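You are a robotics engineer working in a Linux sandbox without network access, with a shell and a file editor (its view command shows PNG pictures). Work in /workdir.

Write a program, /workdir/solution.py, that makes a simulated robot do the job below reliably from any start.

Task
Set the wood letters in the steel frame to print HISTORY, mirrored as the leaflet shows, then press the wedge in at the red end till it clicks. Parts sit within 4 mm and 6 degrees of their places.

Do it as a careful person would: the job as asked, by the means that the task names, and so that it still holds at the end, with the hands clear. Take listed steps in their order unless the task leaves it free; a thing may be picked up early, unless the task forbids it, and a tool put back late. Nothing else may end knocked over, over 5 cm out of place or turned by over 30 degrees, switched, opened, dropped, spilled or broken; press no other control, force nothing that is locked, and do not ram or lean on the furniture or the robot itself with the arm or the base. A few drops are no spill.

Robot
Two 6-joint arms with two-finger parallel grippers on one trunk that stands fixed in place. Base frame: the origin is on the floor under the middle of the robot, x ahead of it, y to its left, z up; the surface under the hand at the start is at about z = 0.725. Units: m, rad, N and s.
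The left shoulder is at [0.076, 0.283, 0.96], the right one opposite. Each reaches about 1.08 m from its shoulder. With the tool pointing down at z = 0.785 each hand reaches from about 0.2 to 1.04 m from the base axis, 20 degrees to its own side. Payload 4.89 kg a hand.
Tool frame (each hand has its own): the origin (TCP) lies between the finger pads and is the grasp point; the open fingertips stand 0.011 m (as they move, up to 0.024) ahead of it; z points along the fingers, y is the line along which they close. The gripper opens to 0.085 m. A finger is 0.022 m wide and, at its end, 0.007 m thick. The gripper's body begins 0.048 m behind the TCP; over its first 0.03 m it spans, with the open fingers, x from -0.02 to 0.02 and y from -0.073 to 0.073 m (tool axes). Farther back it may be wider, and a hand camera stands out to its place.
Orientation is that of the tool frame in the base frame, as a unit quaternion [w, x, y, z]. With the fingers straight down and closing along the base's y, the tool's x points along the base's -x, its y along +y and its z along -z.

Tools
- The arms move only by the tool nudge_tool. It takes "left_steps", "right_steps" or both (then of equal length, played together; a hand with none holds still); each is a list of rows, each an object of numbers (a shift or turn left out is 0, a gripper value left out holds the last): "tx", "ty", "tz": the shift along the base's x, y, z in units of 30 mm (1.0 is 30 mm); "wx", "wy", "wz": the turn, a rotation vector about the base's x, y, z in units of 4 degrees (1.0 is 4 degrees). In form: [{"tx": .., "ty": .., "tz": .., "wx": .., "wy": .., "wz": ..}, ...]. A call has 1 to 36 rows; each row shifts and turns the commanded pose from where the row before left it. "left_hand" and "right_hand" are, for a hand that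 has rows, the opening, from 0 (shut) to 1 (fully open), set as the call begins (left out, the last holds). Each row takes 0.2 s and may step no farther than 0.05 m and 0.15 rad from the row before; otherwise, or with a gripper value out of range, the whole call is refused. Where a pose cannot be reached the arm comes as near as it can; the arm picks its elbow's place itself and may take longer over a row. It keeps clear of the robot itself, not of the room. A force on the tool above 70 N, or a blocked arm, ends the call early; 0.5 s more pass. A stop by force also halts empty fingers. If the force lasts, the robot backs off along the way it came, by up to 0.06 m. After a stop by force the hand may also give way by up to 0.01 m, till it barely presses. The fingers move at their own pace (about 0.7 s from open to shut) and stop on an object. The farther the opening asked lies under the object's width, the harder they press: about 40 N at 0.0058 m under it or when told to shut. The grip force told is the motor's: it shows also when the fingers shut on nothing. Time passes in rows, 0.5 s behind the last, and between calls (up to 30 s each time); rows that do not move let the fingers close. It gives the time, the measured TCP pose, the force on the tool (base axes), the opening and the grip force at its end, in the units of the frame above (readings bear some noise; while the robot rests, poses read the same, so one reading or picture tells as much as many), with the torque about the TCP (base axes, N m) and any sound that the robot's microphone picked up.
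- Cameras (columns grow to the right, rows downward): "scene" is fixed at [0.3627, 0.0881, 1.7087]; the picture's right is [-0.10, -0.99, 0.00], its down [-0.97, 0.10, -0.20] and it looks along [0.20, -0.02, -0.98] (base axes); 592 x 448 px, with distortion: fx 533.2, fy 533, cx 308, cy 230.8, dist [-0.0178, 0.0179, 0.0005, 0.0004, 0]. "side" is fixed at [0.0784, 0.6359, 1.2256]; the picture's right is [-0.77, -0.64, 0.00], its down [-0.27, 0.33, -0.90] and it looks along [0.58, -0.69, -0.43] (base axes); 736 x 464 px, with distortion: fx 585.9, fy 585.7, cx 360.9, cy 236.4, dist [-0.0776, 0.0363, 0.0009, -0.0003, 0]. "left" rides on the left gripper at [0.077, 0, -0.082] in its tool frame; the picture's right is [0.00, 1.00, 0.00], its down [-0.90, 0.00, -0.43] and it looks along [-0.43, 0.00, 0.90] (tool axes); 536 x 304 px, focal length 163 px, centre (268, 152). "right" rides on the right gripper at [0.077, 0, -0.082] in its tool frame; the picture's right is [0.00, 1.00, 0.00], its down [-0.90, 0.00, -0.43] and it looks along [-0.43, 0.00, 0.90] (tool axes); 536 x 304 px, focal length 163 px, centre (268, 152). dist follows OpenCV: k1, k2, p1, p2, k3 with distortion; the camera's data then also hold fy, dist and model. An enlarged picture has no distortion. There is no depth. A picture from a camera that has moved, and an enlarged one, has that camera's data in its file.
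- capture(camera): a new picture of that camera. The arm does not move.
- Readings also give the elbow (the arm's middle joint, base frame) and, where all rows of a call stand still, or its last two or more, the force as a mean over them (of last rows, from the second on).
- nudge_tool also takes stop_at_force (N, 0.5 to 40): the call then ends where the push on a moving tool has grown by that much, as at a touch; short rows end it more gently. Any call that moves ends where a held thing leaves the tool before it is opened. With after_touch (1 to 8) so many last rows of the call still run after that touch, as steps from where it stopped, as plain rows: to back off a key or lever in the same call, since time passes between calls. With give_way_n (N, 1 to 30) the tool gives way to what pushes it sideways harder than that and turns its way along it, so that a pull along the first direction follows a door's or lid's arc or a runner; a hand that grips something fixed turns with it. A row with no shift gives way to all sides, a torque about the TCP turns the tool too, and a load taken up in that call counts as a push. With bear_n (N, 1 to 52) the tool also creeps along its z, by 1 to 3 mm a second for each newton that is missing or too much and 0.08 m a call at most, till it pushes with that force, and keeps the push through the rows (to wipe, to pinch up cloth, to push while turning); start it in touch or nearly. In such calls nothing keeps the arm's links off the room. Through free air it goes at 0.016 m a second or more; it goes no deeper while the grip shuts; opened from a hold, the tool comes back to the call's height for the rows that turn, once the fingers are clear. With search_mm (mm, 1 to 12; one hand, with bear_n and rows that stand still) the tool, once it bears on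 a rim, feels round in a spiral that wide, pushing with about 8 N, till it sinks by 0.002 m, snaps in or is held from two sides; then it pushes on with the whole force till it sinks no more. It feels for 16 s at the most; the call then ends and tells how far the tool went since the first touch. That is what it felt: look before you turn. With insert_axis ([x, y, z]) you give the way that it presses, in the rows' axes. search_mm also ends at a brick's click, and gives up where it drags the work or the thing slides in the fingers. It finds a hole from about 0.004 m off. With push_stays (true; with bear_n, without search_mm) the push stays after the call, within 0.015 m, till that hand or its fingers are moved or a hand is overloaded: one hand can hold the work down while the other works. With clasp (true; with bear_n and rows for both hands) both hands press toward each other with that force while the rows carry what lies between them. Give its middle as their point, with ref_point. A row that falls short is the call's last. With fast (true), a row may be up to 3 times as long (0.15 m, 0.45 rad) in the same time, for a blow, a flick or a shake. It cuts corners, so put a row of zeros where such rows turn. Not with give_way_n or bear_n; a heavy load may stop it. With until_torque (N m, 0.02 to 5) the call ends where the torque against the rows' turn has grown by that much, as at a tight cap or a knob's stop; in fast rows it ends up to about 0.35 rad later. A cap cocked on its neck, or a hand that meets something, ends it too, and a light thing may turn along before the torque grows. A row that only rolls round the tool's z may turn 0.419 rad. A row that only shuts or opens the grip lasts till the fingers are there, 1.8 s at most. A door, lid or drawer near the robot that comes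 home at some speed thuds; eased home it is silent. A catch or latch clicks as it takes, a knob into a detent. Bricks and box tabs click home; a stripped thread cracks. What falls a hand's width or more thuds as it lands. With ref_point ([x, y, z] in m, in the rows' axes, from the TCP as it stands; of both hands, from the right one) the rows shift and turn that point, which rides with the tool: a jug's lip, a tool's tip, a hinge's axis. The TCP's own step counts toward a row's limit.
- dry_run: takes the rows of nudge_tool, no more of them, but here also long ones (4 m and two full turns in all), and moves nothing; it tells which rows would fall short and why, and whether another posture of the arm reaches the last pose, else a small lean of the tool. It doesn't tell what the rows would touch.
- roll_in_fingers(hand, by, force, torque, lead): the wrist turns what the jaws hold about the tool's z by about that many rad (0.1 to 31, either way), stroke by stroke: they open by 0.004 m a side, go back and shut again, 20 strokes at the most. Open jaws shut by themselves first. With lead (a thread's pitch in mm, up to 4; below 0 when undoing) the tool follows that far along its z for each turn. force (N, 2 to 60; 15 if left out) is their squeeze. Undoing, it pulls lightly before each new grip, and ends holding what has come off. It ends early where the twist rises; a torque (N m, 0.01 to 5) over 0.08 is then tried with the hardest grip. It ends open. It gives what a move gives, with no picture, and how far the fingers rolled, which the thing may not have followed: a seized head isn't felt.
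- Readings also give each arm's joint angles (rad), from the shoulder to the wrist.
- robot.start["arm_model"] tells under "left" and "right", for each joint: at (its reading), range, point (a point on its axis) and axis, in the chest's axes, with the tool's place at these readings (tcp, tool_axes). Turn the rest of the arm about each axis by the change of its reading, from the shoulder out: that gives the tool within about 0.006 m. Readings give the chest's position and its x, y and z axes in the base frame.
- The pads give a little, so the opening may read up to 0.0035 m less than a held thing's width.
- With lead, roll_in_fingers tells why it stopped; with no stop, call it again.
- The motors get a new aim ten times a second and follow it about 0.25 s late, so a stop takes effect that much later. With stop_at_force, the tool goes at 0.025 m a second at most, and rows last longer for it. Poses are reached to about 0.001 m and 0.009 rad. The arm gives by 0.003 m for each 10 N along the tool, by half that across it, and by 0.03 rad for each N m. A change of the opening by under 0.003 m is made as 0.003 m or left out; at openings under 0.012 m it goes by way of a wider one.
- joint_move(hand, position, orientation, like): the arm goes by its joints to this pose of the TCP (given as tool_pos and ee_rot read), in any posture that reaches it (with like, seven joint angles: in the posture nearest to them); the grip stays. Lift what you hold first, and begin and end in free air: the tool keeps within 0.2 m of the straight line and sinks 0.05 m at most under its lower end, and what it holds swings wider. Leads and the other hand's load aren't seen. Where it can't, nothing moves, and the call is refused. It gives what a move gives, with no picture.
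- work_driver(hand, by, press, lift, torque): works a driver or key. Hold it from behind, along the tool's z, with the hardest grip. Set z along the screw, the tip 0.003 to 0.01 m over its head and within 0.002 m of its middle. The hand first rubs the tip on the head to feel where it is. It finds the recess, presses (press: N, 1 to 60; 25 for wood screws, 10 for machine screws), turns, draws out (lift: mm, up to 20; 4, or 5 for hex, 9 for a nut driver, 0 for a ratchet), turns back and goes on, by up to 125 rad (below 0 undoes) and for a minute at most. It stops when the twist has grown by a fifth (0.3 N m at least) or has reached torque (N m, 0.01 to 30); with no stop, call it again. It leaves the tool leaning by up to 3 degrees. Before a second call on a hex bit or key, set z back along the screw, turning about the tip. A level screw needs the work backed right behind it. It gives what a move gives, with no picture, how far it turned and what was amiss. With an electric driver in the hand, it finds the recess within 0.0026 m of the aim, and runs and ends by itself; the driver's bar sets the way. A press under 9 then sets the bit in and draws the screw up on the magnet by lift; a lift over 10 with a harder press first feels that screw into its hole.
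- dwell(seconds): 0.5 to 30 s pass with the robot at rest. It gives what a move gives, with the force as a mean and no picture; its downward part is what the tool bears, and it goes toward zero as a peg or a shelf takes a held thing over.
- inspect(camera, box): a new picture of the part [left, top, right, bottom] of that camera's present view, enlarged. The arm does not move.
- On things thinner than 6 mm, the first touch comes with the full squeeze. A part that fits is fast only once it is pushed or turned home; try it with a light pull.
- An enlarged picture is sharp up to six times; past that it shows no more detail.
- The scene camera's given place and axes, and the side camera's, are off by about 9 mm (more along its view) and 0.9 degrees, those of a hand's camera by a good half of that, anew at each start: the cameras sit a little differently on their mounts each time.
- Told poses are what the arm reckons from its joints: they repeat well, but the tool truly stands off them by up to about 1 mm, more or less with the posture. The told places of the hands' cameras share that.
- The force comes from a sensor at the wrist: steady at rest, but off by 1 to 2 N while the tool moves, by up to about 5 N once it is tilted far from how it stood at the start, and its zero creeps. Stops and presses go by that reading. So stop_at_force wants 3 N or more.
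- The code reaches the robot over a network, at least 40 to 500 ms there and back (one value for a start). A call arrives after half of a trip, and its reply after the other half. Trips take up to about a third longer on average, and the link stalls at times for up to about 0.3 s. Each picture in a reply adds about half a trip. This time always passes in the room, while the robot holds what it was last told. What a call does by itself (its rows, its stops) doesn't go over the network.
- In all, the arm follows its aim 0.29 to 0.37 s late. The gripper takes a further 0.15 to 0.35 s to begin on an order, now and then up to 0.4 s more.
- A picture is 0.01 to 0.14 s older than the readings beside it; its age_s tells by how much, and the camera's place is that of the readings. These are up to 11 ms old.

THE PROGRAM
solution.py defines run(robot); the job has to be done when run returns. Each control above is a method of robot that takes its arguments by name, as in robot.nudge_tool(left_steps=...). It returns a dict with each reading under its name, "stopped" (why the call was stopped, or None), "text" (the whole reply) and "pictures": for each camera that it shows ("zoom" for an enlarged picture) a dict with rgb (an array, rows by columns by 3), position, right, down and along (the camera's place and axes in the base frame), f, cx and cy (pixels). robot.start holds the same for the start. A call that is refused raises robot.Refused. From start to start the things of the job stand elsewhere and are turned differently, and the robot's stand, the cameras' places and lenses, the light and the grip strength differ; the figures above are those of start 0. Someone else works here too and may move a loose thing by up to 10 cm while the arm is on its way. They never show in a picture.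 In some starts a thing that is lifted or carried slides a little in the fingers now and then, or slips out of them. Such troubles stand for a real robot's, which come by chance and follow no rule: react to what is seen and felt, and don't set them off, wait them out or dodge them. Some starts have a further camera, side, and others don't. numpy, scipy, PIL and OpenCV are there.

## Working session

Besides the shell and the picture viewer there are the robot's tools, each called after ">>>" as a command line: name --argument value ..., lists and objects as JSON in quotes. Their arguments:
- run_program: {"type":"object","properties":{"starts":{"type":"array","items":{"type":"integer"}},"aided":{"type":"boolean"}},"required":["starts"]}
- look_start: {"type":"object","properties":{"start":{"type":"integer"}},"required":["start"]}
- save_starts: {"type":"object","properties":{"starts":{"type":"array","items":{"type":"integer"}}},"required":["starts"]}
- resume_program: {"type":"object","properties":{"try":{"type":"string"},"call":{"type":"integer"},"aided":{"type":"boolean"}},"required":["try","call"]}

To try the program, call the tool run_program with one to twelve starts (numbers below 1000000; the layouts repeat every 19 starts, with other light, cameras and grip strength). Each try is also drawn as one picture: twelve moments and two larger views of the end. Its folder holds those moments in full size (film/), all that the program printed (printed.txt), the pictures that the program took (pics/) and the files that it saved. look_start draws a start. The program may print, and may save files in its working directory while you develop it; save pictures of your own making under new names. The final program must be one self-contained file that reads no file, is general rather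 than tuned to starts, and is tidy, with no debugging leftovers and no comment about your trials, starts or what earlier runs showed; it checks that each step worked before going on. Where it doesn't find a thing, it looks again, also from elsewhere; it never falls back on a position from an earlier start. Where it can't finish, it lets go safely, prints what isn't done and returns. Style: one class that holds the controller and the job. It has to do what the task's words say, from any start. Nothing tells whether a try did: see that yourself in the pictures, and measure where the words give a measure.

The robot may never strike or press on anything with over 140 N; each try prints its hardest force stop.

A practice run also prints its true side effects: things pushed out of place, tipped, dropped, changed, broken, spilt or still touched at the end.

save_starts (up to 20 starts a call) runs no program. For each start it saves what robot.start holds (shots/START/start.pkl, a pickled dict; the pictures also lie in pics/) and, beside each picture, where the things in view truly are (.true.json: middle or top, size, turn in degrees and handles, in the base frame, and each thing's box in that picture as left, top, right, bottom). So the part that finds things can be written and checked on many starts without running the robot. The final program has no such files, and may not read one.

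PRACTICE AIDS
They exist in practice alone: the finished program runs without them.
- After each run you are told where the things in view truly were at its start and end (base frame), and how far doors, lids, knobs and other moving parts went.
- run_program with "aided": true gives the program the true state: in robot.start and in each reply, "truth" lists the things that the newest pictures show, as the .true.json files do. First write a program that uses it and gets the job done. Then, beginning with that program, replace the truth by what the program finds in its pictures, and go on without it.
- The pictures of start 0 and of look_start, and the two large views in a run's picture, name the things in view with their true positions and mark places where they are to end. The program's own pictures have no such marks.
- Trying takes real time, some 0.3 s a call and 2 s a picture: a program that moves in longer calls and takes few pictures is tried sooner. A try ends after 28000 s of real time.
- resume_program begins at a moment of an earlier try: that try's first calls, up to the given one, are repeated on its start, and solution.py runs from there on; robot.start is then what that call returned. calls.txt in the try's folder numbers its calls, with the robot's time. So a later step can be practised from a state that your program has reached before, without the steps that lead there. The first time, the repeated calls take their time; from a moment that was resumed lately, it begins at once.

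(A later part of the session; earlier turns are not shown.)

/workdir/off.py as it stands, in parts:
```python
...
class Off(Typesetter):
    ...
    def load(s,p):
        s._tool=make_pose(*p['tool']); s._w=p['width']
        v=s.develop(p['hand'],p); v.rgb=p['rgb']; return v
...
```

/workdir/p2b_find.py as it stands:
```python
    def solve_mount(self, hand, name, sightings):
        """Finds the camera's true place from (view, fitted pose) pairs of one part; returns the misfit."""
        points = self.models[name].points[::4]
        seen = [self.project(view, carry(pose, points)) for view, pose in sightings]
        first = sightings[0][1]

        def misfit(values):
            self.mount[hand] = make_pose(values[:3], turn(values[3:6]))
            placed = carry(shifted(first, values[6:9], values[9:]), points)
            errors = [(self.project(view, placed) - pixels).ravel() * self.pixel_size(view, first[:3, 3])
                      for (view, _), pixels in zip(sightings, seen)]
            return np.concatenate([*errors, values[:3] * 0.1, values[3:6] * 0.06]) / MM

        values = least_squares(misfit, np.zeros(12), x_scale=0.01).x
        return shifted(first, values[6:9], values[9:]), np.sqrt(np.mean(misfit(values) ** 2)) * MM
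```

```bash
cd /workdir && ls runs/040_start3804/pics | head -30; ls runs/040_start3804/pics | wc -l; ls
```

```text
000_left.json
000_left.png
000_right.json
000_right.png
000_scene.json
000_scene.png
000_side.json
000_side.png
003_zoom.json
003_zoom.png
006_zoom.json
006_zoom.png
008_zoom.json
008_zoom.png
012_zoom.json
012_zoom.png
015_zoom.json
015_zoom.png
017_zoom.json
017_zoom.png
019_zoom.json
019_zoom.png
022_zoom.json
022_zoom.png
024_zoom.json
024_zoom.png
027_zoom.json
027_zoom.png
029_zoom.json
029_zoom.png
228
build.sh
c12.npy
cal.py
col.py
dev.py
dev1.py
dev2.py
dev3.py
e1.py
e10.py
e2.py
e3.py
e4.py
e5.py
e6.py
e7.py
e8.py
e9.py
ed.py
f1.py
f2.py
f3.py
fault.py
fault2.py
fault3.py
final_v1.py
final_v2.py
g1.py
k1.py
k2.py
k3.py
l1.py
l2.py
l3.py
l4.py
l5.py
l6.py
leaf.pkl
m1.py
m2.py
m3.py
m4.py
m5.py
m6.py
meas.py
meas2.py
meas3.py
mont.py
off.py
p1_head.py
p2_see.py
p2b_find.py
p2c_study.py
p2d_survey.py
p3_move.py
p4_job.py
p5_run.py
pics
resume.py
rp.py
runs
shots
show.py
solution.py
start0
t1.py
t10.py
t2.py
t3.py
t4.py
t5.py
t6.py
t7.py
t8.py
t9.py
tr.py
w1.py
w2.py
w3.py
w4.py
w5.py
xp.py
```

```bash
cd /workdir && cat build.sh; cat dev.py; cat resume.py
```

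```text
#!/bin/bash
# build.sh [extra files]: concatenates the parts into solution.py
cd /workdir; cat p1_head.py p2_see.py p2b_find.py p2c_study.py p2d_survey.py p3_move.py p4_job.py $(ls p5_run.py 2>/dev/null) "$@" > solution.py; python -m pyflakes solution.py 2>/dev/null; python -c "import solution"

import pickle, traceback, time, sys
def desc(p):
    return f"{np.round(p[:3,3]*1000,1)} yaw {np.degrees(np.arctan2(p[1,0],p[0,0])):.1f} up {np.round(p[2,:3],3)}"
def tname(n): return {'wedge':'red locking wedge','frame':'steel type frame'}.get(n,'wood letter '+n.lower())
QUIET=False
class Tap:
    def __init__(s,r): s.r=r; s.start=r.start; s.Refused=r.Refused; s.n=0; s.truth={t['name']:t for t in r.start.get('truth',[])}
    def __getattr__(s,k):
        def f(**a):
            o=getattr(s.r,k)(**a); s.n+=1
            for t in o.get('truth',[]): s.truth[t['name']]=t
            if k=='nudge_tool':
                h='left' if 'left_steps' in a else 'right'
                opt={k:round(v,3) if isinstance(v,float) else v for k,v in a.items() if 'steps' not in k}
                if not QUIET: print(f"  #{s.n} t={o['time']:.0f} {h[0]} x{len(a[h+'_steps'])} {opt} -> {np.round(np.array(o[h+'_tool_pos'])*1000,1).tolist()} F{o[h+'_ft_force']} w{o[h+'_width']*1000:.1f} {(o['stopped'] or '')[:90]}")
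                extra=[l for l in o['text'].split('\n') if not l.startswith(('left_','right_','time','chest','truth','stopped')) and 'joints allow' not in l]
                if any(extra): print('     TEXT',' | '.join(extra)[:400])
            return o
        return f
class Dev(Typesetter):
    def __init__(s,r):
        super().__init__(Tap(r)); s.log=[]; s.pics=[]
    def develop(s,hand,picture):
        v=super().develop(hand,picture); v.id=len(s.pics); v.rgb=picture['rgb']
        s.pics.append(dict(picture,hand=hand,tool=(s.tool(hand)[:3,3],s.tool(hand)[:3,:3]),width=s.opening(hand),mount=s.mount[hand].copy(),call=s.robot.n,
            poses=dict(s.poses),seated=dict(s.seated),held=s.held and dict(vars(s.held))))
        return v
    depth=0
    def note(s,what,name,views,r):
        print(f"    {what} {name} v{[v.id for v in views]} {r[1]:.2f} {desc(r[0])}"); s.log.append((name,[v.id for v in views],r[0],r[1],{h:m.copy() for h,m in s.mount.items()}))
    def fit(s,name,views,*a,**k):
        r=super().fit(name,views,*a,**k)
        if not s.depth: s.note('fit',name,views,r)
        return r
    def search(s,name,views,*a,**k):
        s.depth+=1; t=time.time(); r=super().search(name,views,*a,**k); s.depth-=1
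        s.note(f'search({time.time()-t:.1f}s)',name,views,r); return r
    def solve_mount(s,hand,*a):
        r=super().solve_mount(hand,*a); m=s.mount[hand]
        print('    mount',hand,np.round(m[:3,3]*1000,1),np.round(turn_between(np.eye(4),m)/DEG,2),'misfit',round(r[1]*1000,3)); return r
    def measure_grip(s,view):
        g=s.held.grip; r=super().measure_grip(view)
        print('    grip change',np.round((s.held.grip[:3,3]-g[:3,3])*1000,1),np.round(turn_between(g,s.held.grip)/DEG,1)); return r
    def check_seat(s,name,*a):
        seat=s.seat(name); r=super().check_seat(name,*a); f=np.linalg.inv(s.poses[FRAME])@max(s.log[-2:],key=lambda l:l[3])[2]
        print('    seat',name,r,np.round((f[:3,3]-seat[:3,3])*1000,1),np.round(turn_between(seat,f)/DEG,1)); return r
    def pick(s,name,plan):
        print(f"PICK {name} {plan.hand} merit {plan.merit*1000:.1f} opening {plan.opening*1000:.0f} width {plan.width*1000:.0f}", desc(plan.goal) if hasattr(plan,'goal') else ''); return super().pick(name,plan)
    def find_leaflet(s):
        super().find_leaflet(); p,h=s.furniture[0]; print('LEAFLET corner',desc(p@make_pose((-.06,h[1],h[2]))))
    def find_tray(s,v):
        super().find_tray(v); print('TRAY',[(np.round((p[:2,3]-h[:2])*1000),np.round((p[:2,3]+h[:2])*1000)) for p,h in s.furniture[2:3]])
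    def plausible(s,name,views,pose):
        r=super().plausible(name,views,pose)
        if not r and not s.depth: print('    implausible',name)
        return r
    def calibrate(s,hand,*a):
        super().calibrate(hand,*a); print('    wood',s.wood_hue.get(hand))
    def identify(s,names,point):
        print('IDENTIFY',names,np.round(point*1000)); return super().identify(names,point)
    def work(s):
        try: return super().work()
        except Unfinished: raise
        except Exception: traceback.print_exc(file=sys.stdout); raise
    def dump(s):
        for p in s.pics: p['rgb']=np.asarray(p['rgb'],np.uint8)
        pickle.dump((s.pics,s.log,s.furniture),open('dev.pkl','wb'))

class Tee:
    def __init__(s): s.f=open('log.txt','w'); s.out=sys.stdout; s.buf=''
    def write(s,t):
        s.f.write(t); s.buf+=t
        while '\n' in s.buf:
            l,s.buf=s.buf.split('\n',1)
            if l.startswith(('Trying','Stopped','HISTORY','Trace','  File','SUM')) or 'Error' in l: s.out.write(l+'\n')
    def flush(s): s.f.flush()
def run(robot):
    tee=Tee(); sys.stdout=tee; t=time.process_time(); s=Dev(robot)
    try: s.run()
    except Exception: traceback.print_exc(file=sys.stdout)
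    print('SUM cpu',round(time.process_time()-t)); tee.flush(); sys.stdout=tee.out; s.dump()

_run=run
class Shim:
    def __init__(s,r):
        s.r=r; s.start=dict(r.dwell(seconds=0.5)); s.start['arm_model']={'left': {'point': [[0.06, 0.42, 0.0], [0.0646, 0.2821, 0.0], [0.0646, 0.2821, 0.0], [0.1881, 0.4172, 0.4053], [0.5518, 0.4293, 0.2596], [0.556, 0.3023, 0.2596], [0.6559, 0.3056, 0.1596]], 'axis': [[0.0, 0.0, -1.0], [-0.0331, 0.9995, 0.0], [0.0, 0.0, 0.0], [-0.0331, 0.9995, 0.0], [0.0331, -0.9995, 0.0], [0.9995, 0.0331, -0.0001], [0.0001, 0.0005, 1.0]], 'tcp': [0.6559, 0.3055, 0.0175]}, 'right': {'point': [[0.06, -0.42, 0.0], [0.0538, -0.2821, 0.0], [0.0538, -0.2821, 0.0], [0.2308, -0.4054, 0.3889], [0.6083, -0.3885, 0.2847], [0.6027, -0.2616, 0.2847], [0.7026, -0.2572, 0.1846]], 'axis': [[0.0, 0.0, 1.0], [-0.0446, 0.999, 0.0], [0.0, 0.0, 0.0], [-0.0446, 0.999, 0.0], [0.0446, -0.999, 0.0], [-0.999, -0.0446, 0.0003], [-0.0003, 0.0, -1.0]], 'tcp': [0.7025, -0.2572, 0.0426]}}
        s.start['pictures']={h:r.capture(camera=h)['pictures'][h] for h in SIDE}
    def __getattr__(s,k): return getattr(s.r,k)
def run(robot): _run(Shim(robot))
```

```bash
cd /workdir; cat mont.py; cat rp.py; ls runs/040_start3804/pics/*zoom.png | head -70 | xargs -n1 basename | tr '\n' ' '; python - <<'E'
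import glob,cv2,numpy as np,os
fs=sorted(glob.glob('/workdir/runs/040_start3804/pics/*zoom.png'))[18:66]
T=[]
for f in fs:
    im=cv2.imread(f); im=cv2.resize(im,(240,136),interpolation=cv2.INTER_AREA); cv2.putText(im,os.path.basename(f)[:3],(2,14),0,0.5,(0,0,255),2); T.append(im)
while len(T)%6: T.append(T[0]*0)
cv2.imwrite('/tmp/m3804.png',np.vstack([np.hstack(T[i:i+6]) for i in range(0,len(T),6)]))
E
```

```text
import sys, cv2, numpy as np
def mont(files,out,cols=2,w=None):
    ims=[cv2.imread(f) if isinstance(f,str) else f for f in files]
    if w: ims=[cv2.resize(i,(w,int(i.shape[0]*w/i.shape[1])),interpolation=cv2.INTER_AREA if w<i.shape[1] else cv2.INTER_CUBIC) for i in ims]
    H=max(i.shape[0] for i in ims); W=max(i.shape[1] for i in ims)
    rows=(len(ims)+cols-1)//cols
    M=np.zeros((rows*H,cols*W,3),np.uint8)
    for k,i in enumerate(ims):
        if i.ndim==2: i=np.dstack([i]*3)
        M[k//cols*H:k//cols*H+i.shape[0],k%cols*W:k%cols*W+i.shape[1]]=i
    cv2.imwrite(out,M)
if __name__=='__main__':
    mont(sys.argv[4:],sys.argv[1],int(sys.argv[2]),int(sys.argv[3]) or None)
from off import *
import json, glob
def raw(s,run,n,hand,width=0.085):
    f=f'runs/{run}/pics/{n:03d}_zoom'
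    p=json.load(open(f+'.json')); p['rgb']=cv2.imread(f+'.png')[...,::-1].copy()
    t=s.told_camera(p)@np.linalg.inv(s.lens[hand].on_tool)
    return s.load(dict(p,hand=hand,tool=(t[:3,3],t[:3,:3]),width=width))
003_zoom.png 006_zoom.png 008_zoom.png 012_zoom.png 015_zoom.png 017_zoom.png 019_zoom.png 022_zoom.png 024_zoom.png 027_zoom.png 029_zoom.png 033_zoom.png 035_zoom.png 038_zoom.png 040_zoom.png 043_zoom.png 045_zoom.png 048_zoom.png 051_zoom.png 053_zoom.png 056_zoom.png 058_zoom.png 062_zoom.png 064_zoom.png 068_zoom.png 070_zoom.png 073_zoom.png 075_zoom.png 078_zoom.png 082_zoom.png 084_zoom.png 087_zoom.png 091_zoom.png 093_zoom.png 096_zoom.png 099_zoom.png 101_zoom.png 103_zoom.png 106_zoom.png 109_zoom.png 113_zoom.png 115_zoom.png 117_zoom.png 119_zoom.png 122_zoom.png 124_zoom.png 126_zoom.png 128_zoom.png 132_zoom.png 134_zoom.png 136_zoom.png 140_zoom.png 142_zoom.png 144_zoom.png 147_zoom.png 150_zoom.png 153_zoom.png 155_zoom.png 158_zoom.png 160_zoom.png 162_zoom.png 164_zoom.png 167_zoom.png 169_zoom.png 171_zoom.png 173_zoom.png 175_zoom.png 178_zoom.png 182_zoom.png 187_zoom.png 
```

View /tmp/m3804.png

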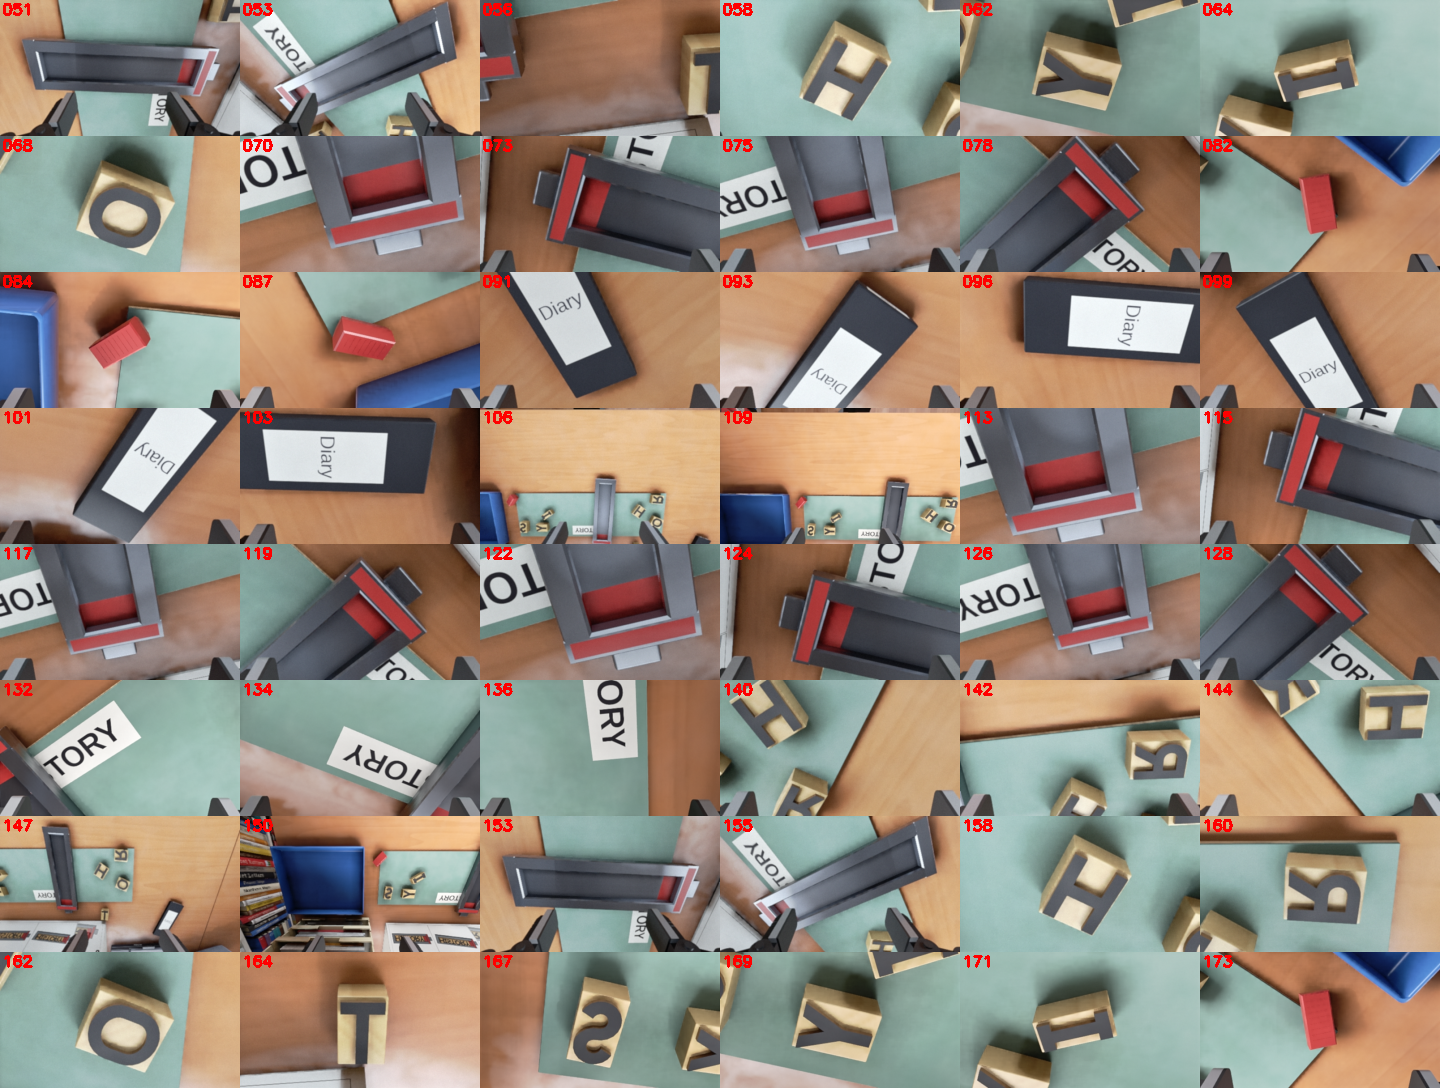

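```bash
cd /workdir && ls runs/040_start3804/film && python - <<'E'
import cv2,numpy as np,json
R='/workdir/runs/040_start3804/pics/'
out=[]
for n in ('008','012','147'):
    p=json.load(open(R+n+'_zoom.json')); im=cv2.imread(R+n+'_zoom.png')
    xs=np.arange(0.82,0.60,-0.0005); ys=np.arange(0.36,0.02,-0.0005)
    P=np.dstack([*np.meshgrid(xs,ys,indexing='ij'),np.full((len(xs),len(ys)),0.748)])-np.array(p['position'])
    d=P@np.array(p['along']); u=p['cx']+p['f']*(P@np.array(p['right']))/d; v=p['cy']+p['f']*(P@np.array(p['down']))/d
    o=cv2.remap(im,u.astype('f4'),v.astype('f4'),cv2.INTER_LINEAR)
    for y in (0.1,0.15,0.2,0.25,0.3):
        c=int((0.36-y)/0.0005); cv2.line(o,(c,0),(c,20),(0,0,255),1); cv2.putText(o,str(y),(c-14,34),0,0.45,(0,0,255),1)
    cv2.putText(o,n,(4,430),0,0.7,(0,0,255),2); out.append(cv2.resize(o,None,fx=.7,fy=.7,interpolation=cv2.INTER_AREA))
cv2.imwrite('/tmp/t3804.png',np.hstack(out))
E
```

```text
00_0s.png
01_23s.png
02_51s.png
03_74s.png
04_113s.png
05_160s.png
06_282s.png
07_390s.png
08_540s.png
09_631s.png
10_781s.png
11_881s.png
```

View /tmp/t3804.png

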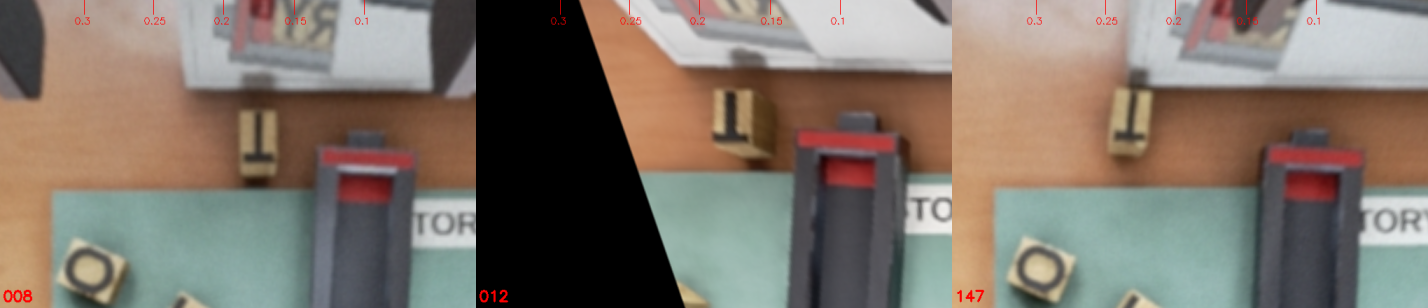

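```bash
cd /workdir && for d in runs/039_* runs/040_*; do echo "$d $(md5sum < $d/solution.py | cut -c1-8) $(tail -1 $d/calls.txt) :: $(tr '\n' '|' < $d/printed.txt)"; done; md5sum solution.py; grep -nE "open\(|pickle|truth|\.json" solution.py
```

```text
runs/039_start1900 61844593 234 513.9 s nudge_tool :: HISTORY is set and the wedge has clicked home.|
runs/039_start1910 61844593 223 554.0 s nudge_tool :: HISTORY is set and the wedge has clicked home.|
runs/039_start1912 61844593 222 445.1 s nudge_tool :: Trying again: the fingers did not get hold of R.|HISTORY is set and the wedge has clicked home.|
runs/039_start1914 61844593 197 438.2 s nudge_tool :: HISTORY is set and the wedge has clicked home.|
runs/039_start1915 61844593 260 619.0 s nudge_tool :: HISTORY is set and the wedge has clicked home.|
runs/039_start1916 61844593 197 397.8 s nudge_tool :: HISTORY is set and the wedge has clicked home.|
runs/040_start3804 61844593 322 881.0 s nudge_tool :: HISTORY is set and the wedge has clicked home.|
runs/040_start3808 61844593 220 400.4 s nudge_tool :: HISTORY is set and the wedge has clicked home.|
runs/040_start3811 61844593 194 439.9 s nudge_tool :: HISTORY is set and the wedge has clicked home.|
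runs/040_start3813 61844593 208 393.0 s nudge_tool :: HISTORY is set and the wedge has clicked home.|
runs/040_start3817 61844593 221 456.4 s nudge_tool :: HISTORY is set and the wedge has clicked home.|
runs/040_start3818 61844593 256 575.5 s nudge_tool :: HISTORY is set and the wedge has clicked home.|
618445939cc34703d3ec411e38ed19a6  solution.py
```

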